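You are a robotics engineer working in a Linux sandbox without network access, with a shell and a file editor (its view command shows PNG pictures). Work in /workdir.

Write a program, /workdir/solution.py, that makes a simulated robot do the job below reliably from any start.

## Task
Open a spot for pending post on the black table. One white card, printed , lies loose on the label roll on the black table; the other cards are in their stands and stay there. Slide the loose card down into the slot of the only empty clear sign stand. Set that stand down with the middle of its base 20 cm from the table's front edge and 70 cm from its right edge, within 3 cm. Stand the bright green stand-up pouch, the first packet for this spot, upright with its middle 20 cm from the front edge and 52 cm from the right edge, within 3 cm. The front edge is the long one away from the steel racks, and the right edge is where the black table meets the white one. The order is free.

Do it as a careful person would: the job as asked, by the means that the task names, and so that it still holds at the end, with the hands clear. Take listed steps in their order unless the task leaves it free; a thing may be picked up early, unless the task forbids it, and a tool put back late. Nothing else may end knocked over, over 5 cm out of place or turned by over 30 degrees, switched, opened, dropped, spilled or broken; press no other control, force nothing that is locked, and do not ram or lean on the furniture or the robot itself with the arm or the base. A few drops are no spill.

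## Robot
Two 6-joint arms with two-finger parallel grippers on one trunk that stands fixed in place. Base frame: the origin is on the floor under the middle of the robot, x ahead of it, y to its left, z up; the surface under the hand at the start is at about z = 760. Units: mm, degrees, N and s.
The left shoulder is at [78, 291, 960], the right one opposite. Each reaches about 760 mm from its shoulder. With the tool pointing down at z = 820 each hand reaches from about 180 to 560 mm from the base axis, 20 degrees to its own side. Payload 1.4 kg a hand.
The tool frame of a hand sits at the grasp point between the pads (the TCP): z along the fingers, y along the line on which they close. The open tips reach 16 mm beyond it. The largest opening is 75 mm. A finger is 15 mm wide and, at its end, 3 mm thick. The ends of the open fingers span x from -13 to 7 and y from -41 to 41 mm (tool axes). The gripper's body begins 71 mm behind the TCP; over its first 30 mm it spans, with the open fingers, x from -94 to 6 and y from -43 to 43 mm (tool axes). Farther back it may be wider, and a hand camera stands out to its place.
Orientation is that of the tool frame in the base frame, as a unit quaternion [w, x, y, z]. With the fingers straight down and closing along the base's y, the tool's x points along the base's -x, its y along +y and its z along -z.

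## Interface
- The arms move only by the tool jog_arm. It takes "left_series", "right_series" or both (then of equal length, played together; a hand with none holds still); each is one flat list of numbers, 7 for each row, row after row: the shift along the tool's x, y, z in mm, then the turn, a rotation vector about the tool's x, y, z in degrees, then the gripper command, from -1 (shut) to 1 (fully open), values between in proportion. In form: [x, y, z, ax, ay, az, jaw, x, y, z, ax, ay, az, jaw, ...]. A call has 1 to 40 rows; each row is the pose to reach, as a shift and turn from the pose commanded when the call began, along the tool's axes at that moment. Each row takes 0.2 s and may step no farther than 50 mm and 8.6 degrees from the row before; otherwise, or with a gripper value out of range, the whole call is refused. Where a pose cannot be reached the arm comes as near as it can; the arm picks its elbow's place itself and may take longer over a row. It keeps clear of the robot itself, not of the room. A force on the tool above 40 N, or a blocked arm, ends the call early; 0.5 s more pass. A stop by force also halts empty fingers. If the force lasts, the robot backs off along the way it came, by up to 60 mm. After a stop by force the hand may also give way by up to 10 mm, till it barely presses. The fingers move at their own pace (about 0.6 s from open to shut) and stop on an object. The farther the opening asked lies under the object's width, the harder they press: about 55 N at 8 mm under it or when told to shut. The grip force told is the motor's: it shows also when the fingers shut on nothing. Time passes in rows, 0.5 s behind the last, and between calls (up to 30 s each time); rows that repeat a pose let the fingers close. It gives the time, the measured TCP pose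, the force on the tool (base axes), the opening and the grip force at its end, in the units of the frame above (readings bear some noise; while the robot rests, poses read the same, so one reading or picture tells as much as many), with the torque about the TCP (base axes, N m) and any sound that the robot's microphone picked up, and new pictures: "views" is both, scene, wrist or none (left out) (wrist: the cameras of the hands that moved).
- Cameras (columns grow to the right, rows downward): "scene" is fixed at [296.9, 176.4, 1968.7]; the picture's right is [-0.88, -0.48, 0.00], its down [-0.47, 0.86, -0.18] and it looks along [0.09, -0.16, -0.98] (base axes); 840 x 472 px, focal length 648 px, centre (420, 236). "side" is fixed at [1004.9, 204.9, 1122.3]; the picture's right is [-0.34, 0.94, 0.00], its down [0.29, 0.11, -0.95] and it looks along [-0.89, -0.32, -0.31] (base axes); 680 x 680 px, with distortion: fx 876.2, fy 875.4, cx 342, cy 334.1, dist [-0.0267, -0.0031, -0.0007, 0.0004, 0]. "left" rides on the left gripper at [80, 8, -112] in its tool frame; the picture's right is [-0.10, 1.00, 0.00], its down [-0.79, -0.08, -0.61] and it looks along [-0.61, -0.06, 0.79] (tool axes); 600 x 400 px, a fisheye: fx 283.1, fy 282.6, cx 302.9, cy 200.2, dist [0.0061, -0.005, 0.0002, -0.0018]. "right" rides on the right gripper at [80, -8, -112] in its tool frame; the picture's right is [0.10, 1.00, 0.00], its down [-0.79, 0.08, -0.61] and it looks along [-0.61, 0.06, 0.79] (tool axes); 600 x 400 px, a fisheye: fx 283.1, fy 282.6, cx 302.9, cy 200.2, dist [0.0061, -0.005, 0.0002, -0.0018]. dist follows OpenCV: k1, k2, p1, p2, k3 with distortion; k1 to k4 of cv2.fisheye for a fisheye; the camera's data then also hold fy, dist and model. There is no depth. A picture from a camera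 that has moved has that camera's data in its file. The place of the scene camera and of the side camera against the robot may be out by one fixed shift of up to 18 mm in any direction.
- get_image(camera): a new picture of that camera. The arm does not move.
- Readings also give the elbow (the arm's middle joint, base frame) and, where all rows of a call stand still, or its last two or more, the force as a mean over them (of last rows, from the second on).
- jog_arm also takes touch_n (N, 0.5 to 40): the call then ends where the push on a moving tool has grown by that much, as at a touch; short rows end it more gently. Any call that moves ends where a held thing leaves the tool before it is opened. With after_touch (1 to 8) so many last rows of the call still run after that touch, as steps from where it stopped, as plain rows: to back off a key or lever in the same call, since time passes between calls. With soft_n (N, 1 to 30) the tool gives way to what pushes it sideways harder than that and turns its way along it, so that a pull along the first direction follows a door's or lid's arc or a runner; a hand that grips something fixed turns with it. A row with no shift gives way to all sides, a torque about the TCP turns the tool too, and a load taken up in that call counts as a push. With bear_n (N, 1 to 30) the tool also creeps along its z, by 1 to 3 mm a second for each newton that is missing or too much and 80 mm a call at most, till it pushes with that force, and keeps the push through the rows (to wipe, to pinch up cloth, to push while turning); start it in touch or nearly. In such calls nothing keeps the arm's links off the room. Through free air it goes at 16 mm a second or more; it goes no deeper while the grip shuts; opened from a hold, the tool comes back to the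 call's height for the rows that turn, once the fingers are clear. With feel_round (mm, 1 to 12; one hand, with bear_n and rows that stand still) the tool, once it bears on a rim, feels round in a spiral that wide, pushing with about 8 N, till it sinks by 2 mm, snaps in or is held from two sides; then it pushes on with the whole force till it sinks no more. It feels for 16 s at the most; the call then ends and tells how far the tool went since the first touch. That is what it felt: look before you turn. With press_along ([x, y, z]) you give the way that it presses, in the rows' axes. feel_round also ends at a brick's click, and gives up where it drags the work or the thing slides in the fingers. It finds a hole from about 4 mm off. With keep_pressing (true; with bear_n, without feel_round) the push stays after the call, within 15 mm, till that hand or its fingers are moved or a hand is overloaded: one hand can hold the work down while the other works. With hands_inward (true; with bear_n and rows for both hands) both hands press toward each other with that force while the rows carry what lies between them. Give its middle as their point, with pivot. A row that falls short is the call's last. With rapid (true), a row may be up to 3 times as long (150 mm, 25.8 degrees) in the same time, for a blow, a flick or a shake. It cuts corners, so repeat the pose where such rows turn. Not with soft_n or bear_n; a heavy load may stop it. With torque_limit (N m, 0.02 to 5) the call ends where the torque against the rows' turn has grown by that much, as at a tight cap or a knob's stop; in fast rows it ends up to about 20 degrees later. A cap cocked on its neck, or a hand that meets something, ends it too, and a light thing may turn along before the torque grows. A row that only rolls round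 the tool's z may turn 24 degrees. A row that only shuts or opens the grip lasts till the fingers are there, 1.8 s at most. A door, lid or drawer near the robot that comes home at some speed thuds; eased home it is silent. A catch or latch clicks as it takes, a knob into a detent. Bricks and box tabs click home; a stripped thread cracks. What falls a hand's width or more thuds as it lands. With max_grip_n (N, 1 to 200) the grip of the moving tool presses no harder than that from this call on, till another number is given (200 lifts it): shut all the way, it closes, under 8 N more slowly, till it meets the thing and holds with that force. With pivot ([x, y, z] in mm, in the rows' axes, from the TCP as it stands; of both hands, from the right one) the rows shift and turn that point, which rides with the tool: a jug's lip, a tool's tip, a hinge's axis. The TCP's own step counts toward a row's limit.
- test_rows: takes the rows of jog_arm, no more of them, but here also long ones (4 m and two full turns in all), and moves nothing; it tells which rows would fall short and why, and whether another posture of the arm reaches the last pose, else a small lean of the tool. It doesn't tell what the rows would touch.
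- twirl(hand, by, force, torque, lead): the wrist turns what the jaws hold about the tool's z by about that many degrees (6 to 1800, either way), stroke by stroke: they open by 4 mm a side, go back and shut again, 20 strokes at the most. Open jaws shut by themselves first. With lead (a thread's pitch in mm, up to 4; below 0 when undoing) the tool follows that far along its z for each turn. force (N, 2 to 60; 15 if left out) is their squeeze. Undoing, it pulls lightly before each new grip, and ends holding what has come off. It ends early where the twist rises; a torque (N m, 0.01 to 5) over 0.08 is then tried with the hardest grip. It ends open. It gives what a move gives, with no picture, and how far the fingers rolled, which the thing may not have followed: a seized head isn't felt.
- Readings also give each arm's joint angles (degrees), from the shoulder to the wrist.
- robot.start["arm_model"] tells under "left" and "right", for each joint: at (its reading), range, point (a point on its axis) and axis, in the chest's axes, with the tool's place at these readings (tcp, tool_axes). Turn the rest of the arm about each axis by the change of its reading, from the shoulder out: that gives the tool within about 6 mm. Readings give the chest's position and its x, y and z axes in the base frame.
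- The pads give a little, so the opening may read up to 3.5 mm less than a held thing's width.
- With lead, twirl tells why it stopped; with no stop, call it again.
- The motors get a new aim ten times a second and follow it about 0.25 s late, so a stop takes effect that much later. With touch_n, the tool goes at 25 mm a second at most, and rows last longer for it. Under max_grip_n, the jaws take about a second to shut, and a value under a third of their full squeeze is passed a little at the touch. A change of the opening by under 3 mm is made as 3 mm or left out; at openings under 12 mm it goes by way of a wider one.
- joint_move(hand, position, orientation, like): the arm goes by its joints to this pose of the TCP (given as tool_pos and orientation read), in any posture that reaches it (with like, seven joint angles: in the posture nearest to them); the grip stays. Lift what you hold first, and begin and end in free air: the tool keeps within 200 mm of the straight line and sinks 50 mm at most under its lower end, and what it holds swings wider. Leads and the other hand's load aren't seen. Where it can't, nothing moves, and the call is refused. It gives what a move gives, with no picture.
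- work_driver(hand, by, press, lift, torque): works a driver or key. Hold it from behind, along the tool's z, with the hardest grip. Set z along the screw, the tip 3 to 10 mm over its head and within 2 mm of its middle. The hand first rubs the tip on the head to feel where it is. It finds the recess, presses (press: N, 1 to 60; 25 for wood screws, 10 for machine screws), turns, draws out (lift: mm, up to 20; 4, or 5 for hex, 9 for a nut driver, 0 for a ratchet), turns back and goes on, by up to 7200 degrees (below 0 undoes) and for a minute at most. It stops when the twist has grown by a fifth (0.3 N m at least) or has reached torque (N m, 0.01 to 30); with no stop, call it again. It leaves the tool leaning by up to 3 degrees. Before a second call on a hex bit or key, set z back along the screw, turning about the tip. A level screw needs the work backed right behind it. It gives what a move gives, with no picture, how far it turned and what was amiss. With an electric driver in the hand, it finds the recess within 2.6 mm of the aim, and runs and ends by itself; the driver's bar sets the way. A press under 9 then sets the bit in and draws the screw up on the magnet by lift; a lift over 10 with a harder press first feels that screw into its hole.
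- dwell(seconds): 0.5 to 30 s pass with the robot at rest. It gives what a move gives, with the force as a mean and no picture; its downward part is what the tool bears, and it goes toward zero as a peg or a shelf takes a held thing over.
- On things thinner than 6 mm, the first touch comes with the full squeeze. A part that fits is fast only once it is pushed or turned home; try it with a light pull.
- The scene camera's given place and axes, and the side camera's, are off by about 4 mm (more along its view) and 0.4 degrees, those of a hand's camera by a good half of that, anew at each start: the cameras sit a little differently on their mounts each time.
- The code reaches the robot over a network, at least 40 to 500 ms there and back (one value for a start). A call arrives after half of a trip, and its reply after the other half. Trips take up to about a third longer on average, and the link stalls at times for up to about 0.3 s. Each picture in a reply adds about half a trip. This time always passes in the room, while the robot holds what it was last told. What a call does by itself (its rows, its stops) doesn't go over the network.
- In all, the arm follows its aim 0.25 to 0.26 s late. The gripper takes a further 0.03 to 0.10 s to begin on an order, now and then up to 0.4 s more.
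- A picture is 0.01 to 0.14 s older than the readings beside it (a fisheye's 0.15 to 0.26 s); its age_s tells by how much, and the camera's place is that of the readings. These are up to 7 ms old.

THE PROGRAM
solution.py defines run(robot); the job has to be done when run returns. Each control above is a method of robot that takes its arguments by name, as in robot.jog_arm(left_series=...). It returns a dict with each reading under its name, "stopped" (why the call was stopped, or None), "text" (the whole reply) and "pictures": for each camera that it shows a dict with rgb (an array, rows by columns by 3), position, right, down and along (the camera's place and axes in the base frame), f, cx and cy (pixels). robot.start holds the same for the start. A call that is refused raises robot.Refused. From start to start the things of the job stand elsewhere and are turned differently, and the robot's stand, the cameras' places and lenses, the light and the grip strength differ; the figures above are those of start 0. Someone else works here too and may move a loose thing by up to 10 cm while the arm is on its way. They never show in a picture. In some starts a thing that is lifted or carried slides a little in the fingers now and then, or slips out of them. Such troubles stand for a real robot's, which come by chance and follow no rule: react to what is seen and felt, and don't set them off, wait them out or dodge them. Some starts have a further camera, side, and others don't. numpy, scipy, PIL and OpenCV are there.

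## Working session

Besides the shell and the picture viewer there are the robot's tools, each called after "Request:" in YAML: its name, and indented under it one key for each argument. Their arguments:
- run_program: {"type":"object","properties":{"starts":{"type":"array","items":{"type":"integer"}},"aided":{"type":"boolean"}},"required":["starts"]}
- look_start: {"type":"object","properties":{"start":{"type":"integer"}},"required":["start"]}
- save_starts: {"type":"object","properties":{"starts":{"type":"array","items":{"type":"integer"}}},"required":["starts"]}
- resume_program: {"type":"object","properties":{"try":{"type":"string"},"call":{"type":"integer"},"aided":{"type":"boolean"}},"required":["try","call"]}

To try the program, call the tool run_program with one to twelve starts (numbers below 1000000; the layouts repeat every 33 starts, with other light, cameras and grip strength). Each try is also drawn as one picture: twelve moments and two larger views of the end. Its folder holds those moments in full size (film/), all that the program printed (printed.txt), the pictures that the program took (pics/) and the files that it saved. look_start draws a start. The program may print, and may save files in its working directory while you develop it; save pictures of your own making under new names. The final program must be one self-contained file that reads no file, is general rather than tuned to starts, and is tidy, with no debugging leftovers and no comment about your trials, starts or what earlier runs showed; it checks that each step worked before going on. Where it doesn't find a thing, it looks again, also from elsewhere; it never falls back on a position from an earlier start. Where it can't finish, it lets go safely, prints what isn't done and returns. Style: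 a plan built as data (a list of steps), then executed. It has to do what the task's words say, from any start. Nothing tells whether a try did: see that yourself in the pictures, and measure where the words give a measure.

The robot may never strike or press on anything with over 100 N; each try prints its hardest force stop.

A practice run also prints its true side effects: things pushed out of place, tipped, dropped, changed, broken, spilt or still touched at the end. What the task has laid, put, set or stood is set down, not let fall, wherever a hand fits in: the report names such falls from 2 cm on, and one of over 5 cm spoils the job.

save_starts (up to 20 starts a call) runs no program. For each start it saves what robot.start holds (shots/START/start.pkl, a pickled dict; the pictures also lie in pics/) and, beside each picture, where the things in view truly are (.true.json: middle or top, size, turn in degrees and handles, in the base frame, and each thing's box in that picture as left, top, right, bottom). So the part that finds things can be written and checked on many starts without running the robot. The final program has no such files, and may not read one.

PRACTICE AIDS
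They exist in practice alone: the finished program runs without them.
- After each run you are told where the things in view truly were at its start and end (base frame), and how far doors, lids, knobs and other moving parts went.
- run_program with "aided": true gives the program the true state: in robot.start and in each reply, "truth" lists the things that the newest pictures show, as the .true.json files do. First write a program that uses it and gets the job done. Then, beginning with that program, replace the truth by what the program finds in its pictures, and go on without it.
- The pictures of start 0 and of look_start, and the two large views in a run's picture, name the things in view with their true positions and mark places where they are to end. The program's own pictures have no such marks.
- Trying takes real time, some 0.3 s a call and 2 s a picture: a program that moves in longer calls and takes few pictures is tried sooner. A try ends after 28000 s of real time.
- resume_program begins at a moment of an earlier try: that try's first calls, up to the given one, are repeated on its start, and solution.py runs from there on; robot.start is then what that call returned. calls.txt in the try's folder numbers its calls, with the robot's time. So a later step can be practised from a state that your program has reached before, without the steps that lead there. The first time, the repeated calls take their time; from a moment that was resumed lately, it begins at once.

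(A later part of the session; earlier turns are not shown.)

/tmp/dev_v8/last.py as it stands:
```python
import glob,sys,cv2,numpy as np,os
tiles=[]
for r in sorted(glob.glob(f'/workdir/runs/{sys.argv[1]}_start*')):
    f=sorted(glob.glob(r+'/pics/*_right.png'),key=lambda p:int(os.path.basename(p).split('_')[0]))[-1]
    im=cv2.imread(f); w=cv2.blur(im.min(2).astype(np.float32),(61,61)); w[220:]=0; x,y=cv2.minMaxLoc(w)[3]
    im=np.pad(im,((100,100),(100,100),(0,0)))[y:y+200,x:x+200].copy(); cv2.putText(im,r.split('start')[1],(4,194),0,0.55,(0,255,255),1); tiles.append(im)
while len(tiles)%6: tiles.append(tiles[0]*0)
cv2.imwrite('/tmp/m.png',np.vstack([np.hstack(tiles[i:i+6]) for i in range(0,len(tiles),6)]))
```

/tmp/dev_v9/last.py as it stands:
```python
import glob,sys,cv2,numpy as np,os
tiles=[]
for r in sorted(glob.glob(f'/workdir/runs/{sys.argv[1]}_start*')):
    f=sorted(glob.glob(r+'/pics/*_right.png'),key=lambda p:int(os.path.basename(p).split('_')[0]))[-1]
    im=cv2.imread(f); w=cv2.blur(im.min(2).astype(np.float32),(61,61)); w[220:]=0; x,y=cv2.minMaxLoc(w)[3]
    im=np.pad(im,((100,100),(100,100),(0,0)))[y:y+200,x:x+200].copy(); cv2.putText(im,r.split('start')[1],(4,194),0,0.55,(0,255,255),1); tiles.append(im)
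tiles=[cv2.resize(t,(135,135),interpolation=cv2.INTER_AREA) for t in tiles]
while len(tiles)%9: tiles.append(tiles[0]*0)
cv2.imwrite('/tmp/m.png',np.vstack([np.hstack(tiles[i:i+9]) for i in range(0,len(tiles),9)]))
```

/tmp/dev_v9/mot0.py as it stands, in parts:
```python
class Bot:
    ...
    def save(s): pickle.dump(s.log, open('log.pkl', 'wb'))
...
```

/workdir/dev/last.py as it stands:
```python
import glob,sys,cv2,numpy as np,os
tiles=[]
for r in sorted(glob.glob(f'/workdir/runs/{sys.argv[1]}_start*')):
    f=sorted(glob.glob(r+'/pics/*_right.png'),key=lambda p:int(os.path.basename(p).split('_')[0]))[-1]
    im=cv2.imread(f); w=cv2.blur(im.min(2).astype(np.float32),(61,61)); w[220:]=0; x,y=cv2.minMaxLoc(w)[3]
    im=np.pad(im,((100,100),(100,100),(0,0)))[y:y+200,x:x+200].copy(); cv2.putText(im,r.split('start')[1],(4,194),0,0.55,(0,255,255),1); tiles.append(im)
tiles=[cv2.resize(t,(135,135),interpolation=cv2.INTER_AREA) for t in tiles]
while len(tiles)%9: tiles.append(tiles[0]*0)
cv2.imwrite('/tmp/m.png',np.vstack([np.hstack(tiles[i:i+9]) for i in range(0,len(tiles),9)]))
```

Request:
run_program:
  starts: [4022,4023,4024,4025,4026,4027,4028,4029,4030,4031,4032,4033]

```text
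start 4022: the program ran to its end; ended at 143 s after 92 calls; force stops 0; side effects: none; picture: runs/028_start4022/film.png
truly, at the start (base frame, mm): status card middle [510.0, -120.0, 828.0], turned 90.0 degrees; pending sign stand slot top [528.0, 54.0, 767.0], turned 90.0 degrees; pending sign stand middle [446.0, 54.0, 786.0], turned 90.0 degrees; black table middle [729.0, 530.0, 380.0], turned -90.0 degrees; green stand-up pouch middle [397.0, -200.0, 830.0], turned -90.0 degrees; label roll middle [500.0, -120.0, 793.0], turned -90.0 degrees; small kraft pending parcel middle [605.0, -440.0, 795.0], turned -88.0 degrees
truly, at the end (base frame, mm): status card middle [558.0, 154.0, 793.0], turned 90.0 degrees; pending sign stand slot top [580.0, 153.0, 767.0], turned 90.0 degrees; pending sign stand middle [497.0, 153.0, 786.0], turned 90.0 degrees; black table middle [729.0, 530.0, 380.0], turned -90.0 degrees; green stand-up pouch middle [477.0, -23.0, 828.0]; small kraft pending parcel middle [605.0, -440.0, 795.0], turned -88.0 degrees
Done.

start 4023: the program ran to its end; ended at 144 s after 99 calls; force stops 0; side effects: none; picture: runs/028_start4023/film.png
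truly, at the start (base frame, mm): status card middle [510.0, -120.0, 828.0], turned 90.0 degrees; pending sign stand slot top [497.0, 54.0, 767.0], turned 90.0 degrees; pending sign stand middle [415.0, 54.0, 786.0], turned 90.0 degrees; black table middle [729.0, 530.0, 380.0], turned -90.0 degrees; green stand-up pouch middle [397.0, -217.0, 830.0], turned -90.0 degrees; label roll middle [500.0, -120.0, 793.0], turned -90.0 degrees; small kraft pending parcel middle [605.0, -440.0, 795.0], turned -88.0 degrees
truly, at the end (base frame, mm): status card middle [553.0, 165.0, 793.0], turned 89.0 degrees; pending sign stand slot top [574.0, 163.0, 767.0], turned 89.0 degrees; pending sign stand middle [492.0, 164.0, 786.0], turned 89.0 degrees; black table middle [729.0, 530.0, 380.0], turned -90.0 degrees; green stand-up pouch middle [485.0, -19.0, 828.0]; small kraft pending parcel middle [605.0, -440.0, 795.0], turned -88.0 degrees
Done.

start 4024: the program ran to its end; ended at 130 s after 94 calls; force stops 0; side effects: none; picture: runs/028_start4024/film.png
truly, at the start (base frame, mm): status card middle [510.0, -170.0, 828.0], turned 90.0 degrees; pending sign stand slot top [487.0, -12.0, 767.0], turned 90.0 degrees; pending sign stand middle [405.0, -12.0, 786.0], turned 90.0 degrees; black table middle [729.0, 480.0, 380.0], turned -90.0 degrees; green stand-up pouch middle [391.0, -192.0, 830.0], turned -90.0 degrees; label roll middle [500.0, -170.0, 793.0], turned -90.0 degrees; small kraft pending parcel middle [605.0, -490.0, 795.0], turned -88.0 degrees
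truly, at the end (base frame, mm): status card middle [556.0, 105.0, 793.0], turned 90.0 degrees; pending sign stand slot top [577.0, 104.0, 767.0], turned 90.0 degrees; pending sign stand middle [495.0, 104.0, 786.0], turned 90.0 degrees; black table middle [729.0, 480.0, 380.0], turned -90.0 degrees; green stand-up pouch middle [487.0, -72.0, 828.0]
Done.

start 4025: the program ran to its end; ended at 133 s after 94 calls; force stops 0; side effects: none; picture: runs/028_start4025/film.png
truly, at the start (base frame, mm): status card middle [560.0, -70.0, 828.0], turned 90.0 degrees; pending sign stand slot top [553.0, 109.0, 767.0], turned 90.0 degrees; pending sign stand middle [471.0, 109.0, 786.0], turned 90.0 degrees; black table middle [779.0, 580.0, 380.0], turned -90.0 degrees; green stand-up pouch middle [436.0, -158.0, 830.0], turned -90.0 degrees; label roll middle [550.0, -70.0, 793.0], turned -90.0 degrees
truly, at the end (base frame, mm): status card middle [604.0, 209.0, 793.0], turned 89.0 degrees; pending sign stand slot top [626.0, 208.0, 767.0], turned 89.0 degrees; pending sign stand middle [543.0, 209.0, 786.0], turned 89.0 degrees; black table middle [779.0, 580.0, 380.0], turned -90.0 degrees; green stand-up pouch middle [525.0, 30.0, 828.0]
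Done.

start 4026: the program ran to its end; ended at 145 s after 96 calls; force stops 0; side effects: none; picture: runs/028_start4026/film.png
truly, at the start (base frame, mm): status card middle [510.0, -120.0, 828.0], turned 90.0 degrees; pending sign stand slot top [495.0, 58.0, 767.0], turned 90.0 degrees; pending sign stand middle [413.0, 58.0, 786.0], turned 90.0 degrees; black table middle [729.0, 530.0, 380.0], turned -90.0 degrees; green stand-up pouch middle [391.0, -104.0, 830.0], turned -90.0 degrees; label roll middle [500.0, -120.0, 793.0], turned -90.0 degrees
truly, at the end (base frame, mm): status card middle [552.0, 159.0, 793.0], turned 91.0 degrees; pending sign stand slot top [573.0, 160.0, 767.0], turned 91.0 degrees; pending sign stand middle [491.0, 159.0, 786.0], turned 91.0 degrees; black table middle [729.0, 530.0, 380.0], turned -90.0 degrees; green stand-up pouch middle [481.0, -20.0, 828.0]; small kraft pending parcel middle [605.0, -440.0, 795.0], turned -88.0 degrees
Done.

start 4027: the program ran to its end; ended at 130 s after 90 calls; force stops 0; side effects: none; picture: runs/028_start4027/film.png
truly, at the start (base frame, mm): status card middle [460.0, -120.0, 828.0], turned 90.0 degrees; pending sign stand slot top [476.0, 53.0, 767.0], turned 90.0 degrees; pending sign stand middle [394.0, 53.0, 786.0], turned 90.0 degrees; black table middle [679.0, 530.0, 380.0], turned -90.0 degrees; green stand-up pouch middle [336.0, -105.0, 830.0], turned -90.0 degrees; small kraft pending parcel middle [555.0, -440.0, 795.0], turned -88.0 degrees; label roll middle [450.0, -120.0, 793.0], turned -90.0 degrees; dented exception parcel middle [592.0, -615.0, 791.0], turned -95.0 degrees
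truly, at the end (base frame, mm): status card middle [503.0, 154.0, 793.0], turned 90.0 degrees; pending sign stand slot top [524.0, 154.0, 767.0], turned 90.0 degrees; pending sign stand middle [442.0, 154.0, 786.0], turned 90.0 degrees; black table middle [679.0, 530.0, 380.0], turned -90.0 degrees; green stand-up pouch middle [437.0, -26.0, 828.0]; small kraft pending parcel middle [555.0, -440.0, 795.0], turned -88.0 degrees
Done.

start 4028: the program ran to its end; ended at 134 s after 90 calls; force stops 0; side effects: none; picture: runs/028_start4028/film.png
truly, at the start (base frame, mm): status card middle [560.0, -120.0, 828.0], turned 90.0 degrees; pending sign stand slot top [551.0, 59.0, 767.0], turned 90.0 degrees; pending sign stand middle [469.0, 59.0, 786.0], turned 90.0 degrees; black table middle [779.0, 530.0, 380.0], turned -90.0 degrees; green stand-up pouch middle [425.0, -124.0, 830.0], turned -90.0 degrees; label roll middle [550.0, -120.0, 793.0], turned -90.0 degrees
truly, at the end (base frame, mm): status card middle [602.0, 154.0, 793.0], turned 90.0 degrees; pending sign stand slot top [623.0, 155.0, 767.0], turned 90.0 degrees; pending sign stand middle [541.0, 155.0, 786.0], turned 90.0 degrees; black table middle [779.0, 530.0, 380.0], turned -90.0 degrees; green stand-up pouch middle [530.0, -23.0, 828.0]
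Done.

start 4029: the program ran to its end; ended at 156 s after 118 calls; force stops 0; side effects: none; picture: runs/028_start4029/film.png
truly, at the start (base frame, mm): status card middle [460.0, -120.0, 828.0], turned 90.0 degrees; pending sign stand slot top [471.0, 33.0, 767.0], turned 90.0 degrees; pending sign stand middle [389.0, 33.0, 786.0], turned 90.0 degrees; black table middle [679.0, 530.0, 380.0], turned -90.0 degrees; green stand-up pouch middle [328.0, -105.0, 830.0], turned -90.0 degrees; label roll middle [450.0, -120.0, 793.0], turned -90.0 degrees; small kraft pending parcel middle [555.0, -440.0, 795.0], turned -88.0 degrees; status card middle [738.0, -85.0, 793.0], turned -90.0 degrees
truly, at the end (base frame, mm): status card middle [505.0, 153.0, 793.0], turned 96.0 degrees; pending sign stand slot top [526.0, 155.0, 767.0], turned 96.0 degrees; pending sign stand middle [444.0, 146.0, 786.0], turned 96.0 degrees; black table middle [679.0, 530.0, 380.0], turned -90.0 degrees; green stand-up pouch middle [435.0, -29.0, 828.0]; small kraft pending parcel middle [555.0, -440.0, 795.0], turned -88.0 degrees
Trouble: the card missed the slot
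Done.

start 4030: the program ran to its end; ended at 136 s after 90 calls; force stops 0; side effects: none; picture: runs/028_start4030/film.png
truly, at the start (base frame, mm): status card middle [560.0, -70.0, 828.0], turned 90.0 degrees; pending sign stand slot top [571.0, 75.0, 767.0], turned 90.0 degrees; pending sign stand middle [489.0, 75.0, 786.0], turned 90.0 degrees; black table middle [779.0, 580.0, 380.0], turned -90.0 degrees; green stand-up pouch middle [441.0, -77.0, 830.0], turned -90.0 degrees; label roll middle [550.0, -70.0, 793.0], turned -90.0 degrees
truly, at the end (base frame, mm): status card middle [608.0, 207.0, 793.0], turned 89.0 degrees; pending sign stand slot top [629.0, 207.0, 767.0], turned 89.0 degrees; pending sign stand middle [547.0, 207.0, 786.0], turned 89.0 degrees; black table middle [779.0, 580.0, 380.0], turned -90.0 degrees; green stand-up pouch middle [536.0, 26.0, 828.0]
Done.

start 4031: the program ran to its end; ended at 127 s after 91 calls; force stops 0; side effects: none; picture: runs/028_start4031/film.png
truly, at the start (base frame, mm): status card middle [510.0, -170.0, 828.0], turned 90.0 degrees; pending sign stand slot top [459.0, -10.0, 767.0], turned 90.0 degrees; pending sign stand middle [377.0, -10.0, 786.0], turned 90.0 degrees; black table middle [729.0, 480.0, 380.0], turned -90.0 degrees; green stand-up pouch middle [379.0, -188.0, 830.0], turned -90.0 degrees; label roll middle [500.0, -170.0, 793.0], turned -90.0 degrees; small kraft pending parcel middle [605.0, -490.0, 795.0], turned -88.0 degrees
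truly, at the end (base frame, mm): status card middle [551.0, 106.0, 793.0], turned 90.0 degrees; pending sign stand slot top [572.0, 106.0, 767.0], turned 90.0 degrees; pending sign stand middle [490.0, 106.0, 786.0], turned 90.0 degrees; black table middle [729.0, 480.0, 380.0], turned -90.0 degrees; green stand-up pouch middle [487.0, -79.0, 828.0]; label roll middle [500.0, -170.0, 793.0], turned -90.0 degrees; small kraft pending parcel middle [605.0, -490.0, 795.0], turned -88.0 degrees
Done.

start 4032: the program ran to its end; ended at 145 s after 91 calls; force stops 0; side effects: none; picture: runs/028_start4032/film.png
truly, at the start (base frame, mm): status card middle [510.0, -120.0, 828.0], turned 90.0 degrees; pending sign stand slot top [476.0, 41.0, 767.0], turned 90.0 degrees; pending sign stand middle [394.0, 41.0, 786.0], turned 90.0 degrees; black table middle [729.0, 530.0, 380.0], turned -90.0 degrees; green stand-up pouch middle [396.0, -154.0, 830.0], turned -90.0 degrees; label roll middle [500.0, -120.0, 793.0], turned -90.0 degrees
truly, at the end (base frame, mm): status card middle [550.0, 159.0, 793.0], turned 90.0 degrees; pending sign stand slot top [571.0, 158.0, 767.0], turned 90.0 degrees; pending sign stand middle [489.0, 158.0, 786.0], turned 90.0 degrees; black table middle [729.0, 530.0, 380.0], turned -90.0 degrees; green stand-up pouch middle [485.0, -21.0, 828.0]; small kraft pending parcel middle [605.0, -440.0, 795.0], turned -88.0 degrees
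Done.

start 4033: the program ran to its end; ended at 161 s after 95 calls; force stops 0; side effects: none; picture: runs/028_start4033/film.png
truly, at the start (base frame, mm): status card middle [510.0, -120.0, 828.0], turned 90.0 degrees; pending sign stand slot top [522.0, 27.0, 767.0], turned 90.0 degrees; pending sign stand middle [440.0, 27.0, 786.0], turned 90.0 degrees; black table middle [729.0, 530.0, 380.0], turned -90.0 degrees; green stand-up pouch middle [390.0, -193.0, 830.0], turned -90.0 degrees; label roll middle [500.0, -120.0, 793.0], turned -90.0 degrees
truly, at the end (base frame, mm): status card middle [551.0, 159.0, 793.0], turned 90.0 degrees; pending sign stand slot top [572.0, 158.0, 767.0], turned 90.0 degrees; pending sign stand middle [490.0, 158.0, 786.0], turned 90.0 degrees; black table middle [729.0, 530.0, 380.0], turned -90.0 degrees; green stand-up pouch middle [483.0, -20.0, 828.0]; small kraft pending parcel middle [605.0, -440.0, 795.0], turned -88.0 degrees
Done.
```

Request:
run_program:
  starts: [4034,4035,4036,4037,4038,4039,4040,4041,4042]

```text
start 4034: the program ran to its end; ended at 156 s after 107 calls; force stops 0; side effects: none; picture: runs/029_start4034/film.png
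truly, at the start (base frame, mm): status card middle [560.0, -120.0, 828.0], turned 90.0 degrees; pending sign stand slot top [573.0, 26.0, 767.0], turned 90.0 degrees; pending sign stand middle [491.0, 26.0, 786.0], turned 90.0 degrees; black table middle [779.0, 530.0, 380.0], turned -90.0 degrees; green stand-up pouch middle [429.0, -155.0, 830.0], turned -90.0 degrees; label roll middle [550.0, -120.0, 793.0], turned -90.0 degrees
truly, at the end (base frame, mm): status card middle [610.0, 156.0, 793.0], turned 89.0 degrees; pending sign stand slot top [631.0, 154.0, 767.0], turned 89.0 degrees; pending sign stand middle [549.0, 155.0, 786.0], turned 89.0 degrees; black table middle [779.0, 530.0, 380.0], turned -90.0 degrees; green stand-up pouch middle [534.0, -23.0, 828.0]
Trouble: the pouch slid in the fingers
Done.

start 4035: the program ran to its end; ended at 144 s after 99 calls; force stops 0; side effects: none; picture: runs/029_start4035/film.png
truly, at the start (base frame, mm): status card middle [560.0, -120.0, 828.0], turned 90.0 degrees; pending sign stand slot top [503.0, 24.0, 767.0], turned 90.0 degrees; pending sign stand middle [421.0, 24.0, 786.0], turned 90.0 degrees; black table middle [779.0, 530.0, 380.0], turned -90.0 degrees; green stand-up pouch middle [386.0, -119.0, 830.0], turned -90.0 degrees; label roll middle [550.0, -120.0, 793.0], turned -90.0 degrees
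truly, at the end (base frame, mm): status card middle [602.0, 156.0, 793.0], turned 90.0 degrees; pending sign stand slot top [624.0, 156.0, 767.0], turned 90.0 degrees; pending sign stand middle [542.0, 156.0, 786.0], turned 90.0 degrees; black table middle [779.0, 530.0, 380.0], turned -90.0 degrees; green stand-up pouch middle [538.0, -35.0, 828.0]
Done.

start 4036: the program ran to its end; ended at 145 s after 92 calls; force stops 0; side effects: none; picture: runs/029_start4036/film.png
truly, at the start (base frame, mm): status card middle [560.0, -120.0, 828.0], turned 90.0 degrees; pending sign stand slot top [560.0, 27.0, 767.0], turned 90.0 degrees; pending sign stand middle [478.0, 27.0, 786.0], turned 90.0 degrees; black table middle [779.0, 530.0, 380.0], turned -90.0 degrees; green stand-up pouch middle [416.0, -115.0, 830.0], turned -90.0 degrees; label roll middle [550.0, -120.0, 793.0], turned -90.0 degrees
truly, at the end (base frame, mm): status card middle [606.0, 152.0, 793.0], turned 90.0 degrees; pending sign stand slot top [627.0, 152.0, 767.0], turned 90.0 degrees; pending sign stand middle [545.0, 153.0, 786.0], turned 90.0 degrees; black table middle [779.0, 530.0, 380.0], turned -90.0 degrees; green stand-up pouch middle [533.0, -23.0, 828.0]
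Done.

start 4037: the program ran to its end; ended at 197 s after 100 calls; force stops 0; side effects: none; picture: runs/029_start4037/film.png
truly, at the start (base frame, mm): status card middle [510.0, -170.0, 828.0], turned 90.0 degrees; pending sign stand slot top [515.0, -27.0, 767.0], turned 90.0 degrees; pending sign stand middle [433.0, -27.0, 786.0], turned 90.0 degrees; black table middle [729.0, 480.0, 380.0], turned -90.0 degrees; green stand-up pouch middle [367.0, -227.0, 830.0], turned -90.0 degrees; label roll middle [500.0, -170.0, 793.0], turned -90.0 degrees; small kraft pending parcel middle [605.0, -490.0, 795.0], turned -88.0 degrees
truly, at the end (base frame, mm): status card middle [555.0, 105.0, 793.0], turned 89.0 degrees; pending sign stand slot top [576.0, 104.0, 767.0], turned 89.0 degrees; pending sign stand middle [494.0, 105.0, 786.0], turned 89.0 degrees; black table middle [729.0, 480.0, 380.0], turned -90.0 degrees; green stand-up pouch middle [485.0, -81.0, 828.0]; small kraft pending parcel middle [605.0, -490.0, 795.0], turned -88.0 degrees; label roll middle [500.0, -170.0, 793.0], turned -90.0 degrees
Done.

start 4038: the program ran to its end; ended at 138 s after 93 calls; force stops 0; side effects: none; picture: runs/029_start4038/film.png
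truly, at the start (base frame, mm): status card middle [460.0, -120.0, 828.0], turned 90.0 degrees; pending sign stand slot top [423.0, 51.0, 767.0], turned 90.0 degrees; pending sign stand middle [341.0, 51.0, 786.0], turned 90.0 degrees; black table middle [679.0, 530.0, 380.0], turned -90.0 degrees; green stand-up pouch middle [279.0, -195.0, 830.0], turned -90.0 degrees; label roll middle [450.0, -120.0, 793.0], turned -90.0 degrees; small kraft pending parcel middle [555.0, -440.0, 795.0], turned -88.0 degrees
truly, at the end (base frame, mm): status card middle [504.0, 156.0, 793.0], turned 90.0 degrees; pending sign stand slot top [525.0, 156.0, 767.0], turned 90.0 degrees; pending sign stand middle [443.0, 156.0, 786.0], turned 90.0 degrees; black table middle [679.0, 530.0, 380.0], turned -90.0 degrees; green stand-up pouch middle [429.0, -19.0, 828.0]; small kraft pending parcel middle [555.0, -440.0, 795.0], turned -88.0 degrees
Done.

start 4039: the program ran to its end; ended at 159 s after 99 calls; force stops 0; side effects: none; picture: runs/029_start4039/film.png
truly, at the start (base frame, mm): status card middle [460.0, -70.0, 828.0], turned 90.0 degrees; pending sign stand slot top [423.0, 109.0, 767.0], turned 90.0 degrees; pending sign stand middle [341.0, 109.0, 786.0], turned 90.0 degrees; black table middle [679.0, 580.0, 380.0], turned -90.0 degrees; green stand-up pouch middle [310.0, -169.0, 830.0], turned -90.0 degrees; label roll middle [450.0, -70.0, 793.0], turned -90.0 degrees; small kraft pending parcel middle [555.0, -390.0, 795.0], turned -88.0 degrees
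truly, at the end (base frame, mm): status card middle [503.0, 208.0, 793.0], turned 90.0 degrees; pending sign stand slot top [524.0, 207.0, 767.0], turned 90.0 degrees; pending sign stand middle [442.0, 206.0, 786.0], turned 90.0 degrees; black table middle [679.0, 580.0, 380.0], turned -90.0 degrees; green stand-up pouch middle [433.0, 30.0, 828.0]; small kraft pending parcel middle [555.0, -390.0, 795.0], turned -88.0 degrees
Done.

start 4040: the program ran to its end; ended at 173 s after 119 calls; force stops 0; side effects: none; picture: runs/029_start4040/film.png
truly, at the start (base frame, mm): status card middle [510.0, -170.0, 828.0], turned 90.0 degrees; pending sign stand slot top [460.0, -15.0, 767.0], turned 90.0 degrees; pending sign stand middle [378.0, -15.0, 786.0], turned 90.0 degrees; black table middle [729.0, 480.0, 380.0], turned -90.0 degrees; green stand-up pouch middle [335.0, -231.0, 830.0], turned -90.0 degrees; label roll middle [500.0, -170.0, 793.0], turned -90.0 degrees; small kraft pending parcel middle [605.0, -490.0, 795.0], turned -88.0 degrees
truly, at the end (base frame, mm): status card middle [554.0, 105.0, 793.0], turned 90.0 degrees; pending sign stand slot top [575.0, 106.0, 767.0], turned 90.0 degrees; pending sign stand middle [493.0, 106.0, 786.0], turned 90.0 degrees; black table middle [729.0, 480.0, 380.0], turned -90.0 degrees; green stand-up pouch middle [480.0, -74.0, 828.0]
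Trouble: the pouch slid in the fingers
Done.

start 4041: the program ran to its end; ended at 128 s after 91 calls; force stops 0; side effects: none; picture: runs/029_start4041/film.png
truly, at the start (base frame, mm): status card middle [560.0, -120.0, 828.0], turned 90.0 degrees; pending sign stand slot top [542.0, 28.0, 767.0], turned 90.0 degrees; pending sign stand middle [460.0, 28.0, 786.0], turned 90.0 degrees; black table middle [779.0, 530.0, 380.0], turned -90.0 degrees; green stand-up pouch middle [415.0, -149.0, 830.0], turned -90.0 degrees; label roll middle [550.0, -120.0, 793.0], turned -90.0 degrees
truly, at the end (base frame, mm): status card middle [604.0, 150.0, 793.0], turned 89.0 degrees; pending sign stand slot top [625.0, 149.0, 767.0], turned 89.0 degrees; pending sign stand middle [543.0, 150.0, 786.0], turned 89.0 degrees; black table middle [779.0, 530.0, 380.0], turned -90.0 degrees; green stand-up pouch middle [528.0, -26.0, 828.0]
Done.

start 4042: the program ran to its end; ended at 183 s after 115 calls; force stops 0; side effects: none; picture: runs/029_start4042/film.png
truly, at the start (base frame, mm): status card middle [510.0, -170.0, 828.0], turned 90.0 degrees; pending sign stand slot top [475.0, -4.0, 767.0], turned 90.0 degrees; pending sign stand middle [393.0, -4.0, 786.0], turned 90.0 degrees; black table middle [729.0, 480.0, 380.0], turned -90.0 degrees; green stand-up pouch middle [368.0, -236.0, 830.0], turned -90.0 degrees; label roll middle [500.0, -170.0, 793.0], turned -90.0 degrees; small kraft pending parcel middle [605.0, -490.0, 795.0], turned -88.0 degrees
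truly, at the end (base frame, mm): status card middle [552.0, 109.0, 793.0], turned 90.0 degrees; pending sign stand slot top [573.0, 109.0, 767.0], turned 90.0 degrees; pending sign stand middle [491.0, 109.0, 786.0], turned 90.0 degrees; black table middle [729.0, 480.0, 380.0], turned -90.0 degrees; green stand-up pouch middle [488.0, -75.0, 828.0]
Trouble: the pouch slid in the fingers
Done.
```

```bash
cd /workdir
cmp solution.py /tmp/solution_027.py && echo same; grep -nE "DEBUG|truth|open\(|pickle|imwrite|#D" solution.py; awk 'length>120' solution.py | wc -l
python3 dev/last.py '02[789]'; python3 - <<'E'
from PIL import Image, ImageDraw
import glob
fs=sorted(glob.glob('/workdir/runs/028_start4029/pics/*.png'))
sc=[f for f in fs if 'scene' in f][-2:]
n0=int(sc[0].split('/')[-1][:3])
fs=[sc[0]]+[f for f in fs if 'right' in f and int(f.split('/')[-1][:3])>n0]+[sc[1]]
W,H=400,267
c=4;r=(len(fs)+c-1)//c
m=Image.new('RGB',(W*c,H*r))
for i,f in enumerate(fs):
    im=Image.open(f).convert('RGB')
    if 'right' in f: im=im.crop((120,0,540,280))
    im=im.resize((W,H));ImageDraw.Draw(im).text((4,4),f.split('/')[-1],fill=(255,255,0));m.paste(im,(i%c*W,i//c*H))
m.save('/tmp/m29.png')
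E
```

```text
same
0
```

View /tmp/m.png

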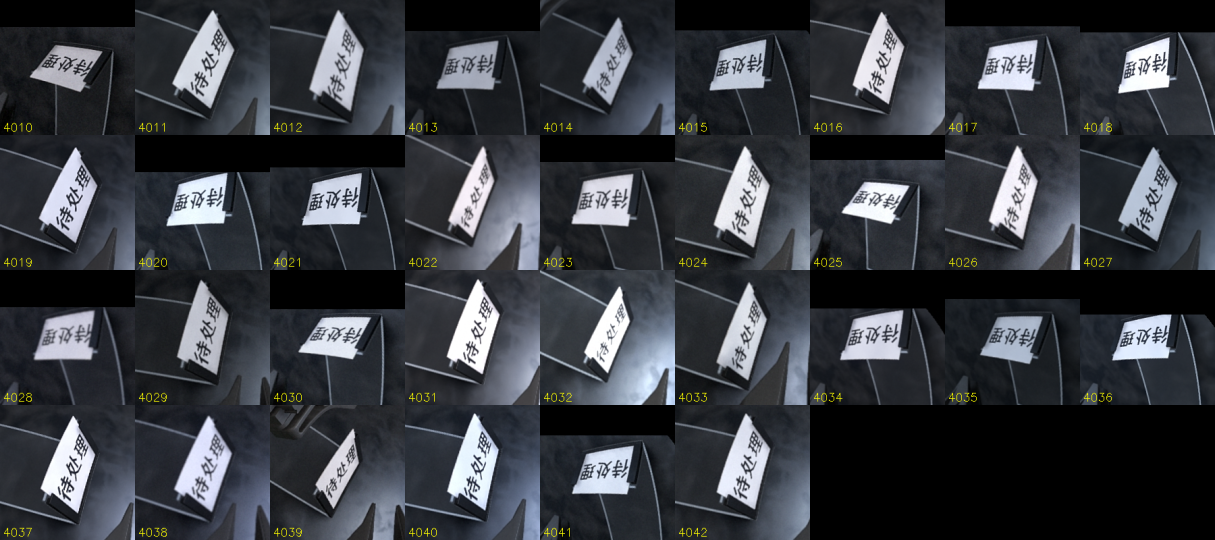

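View /tmp/m29.png

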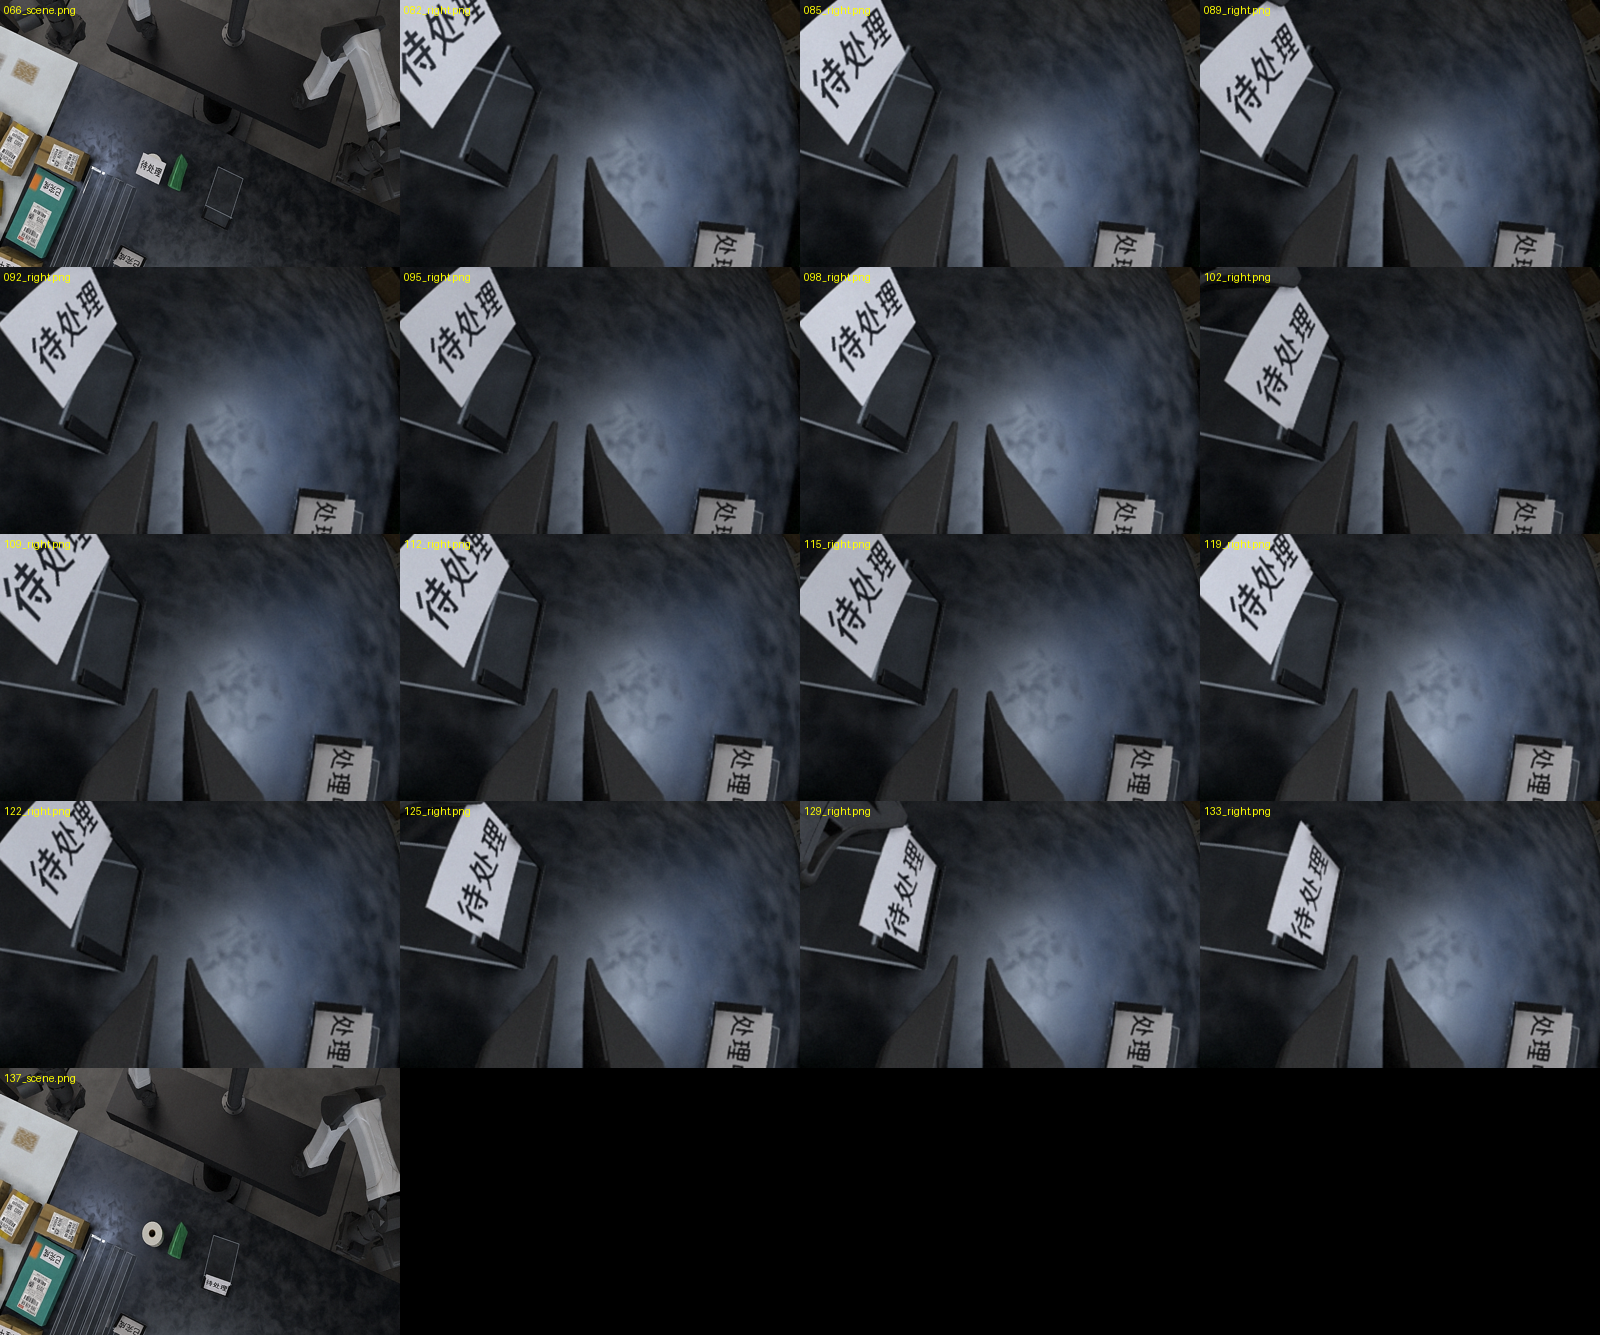

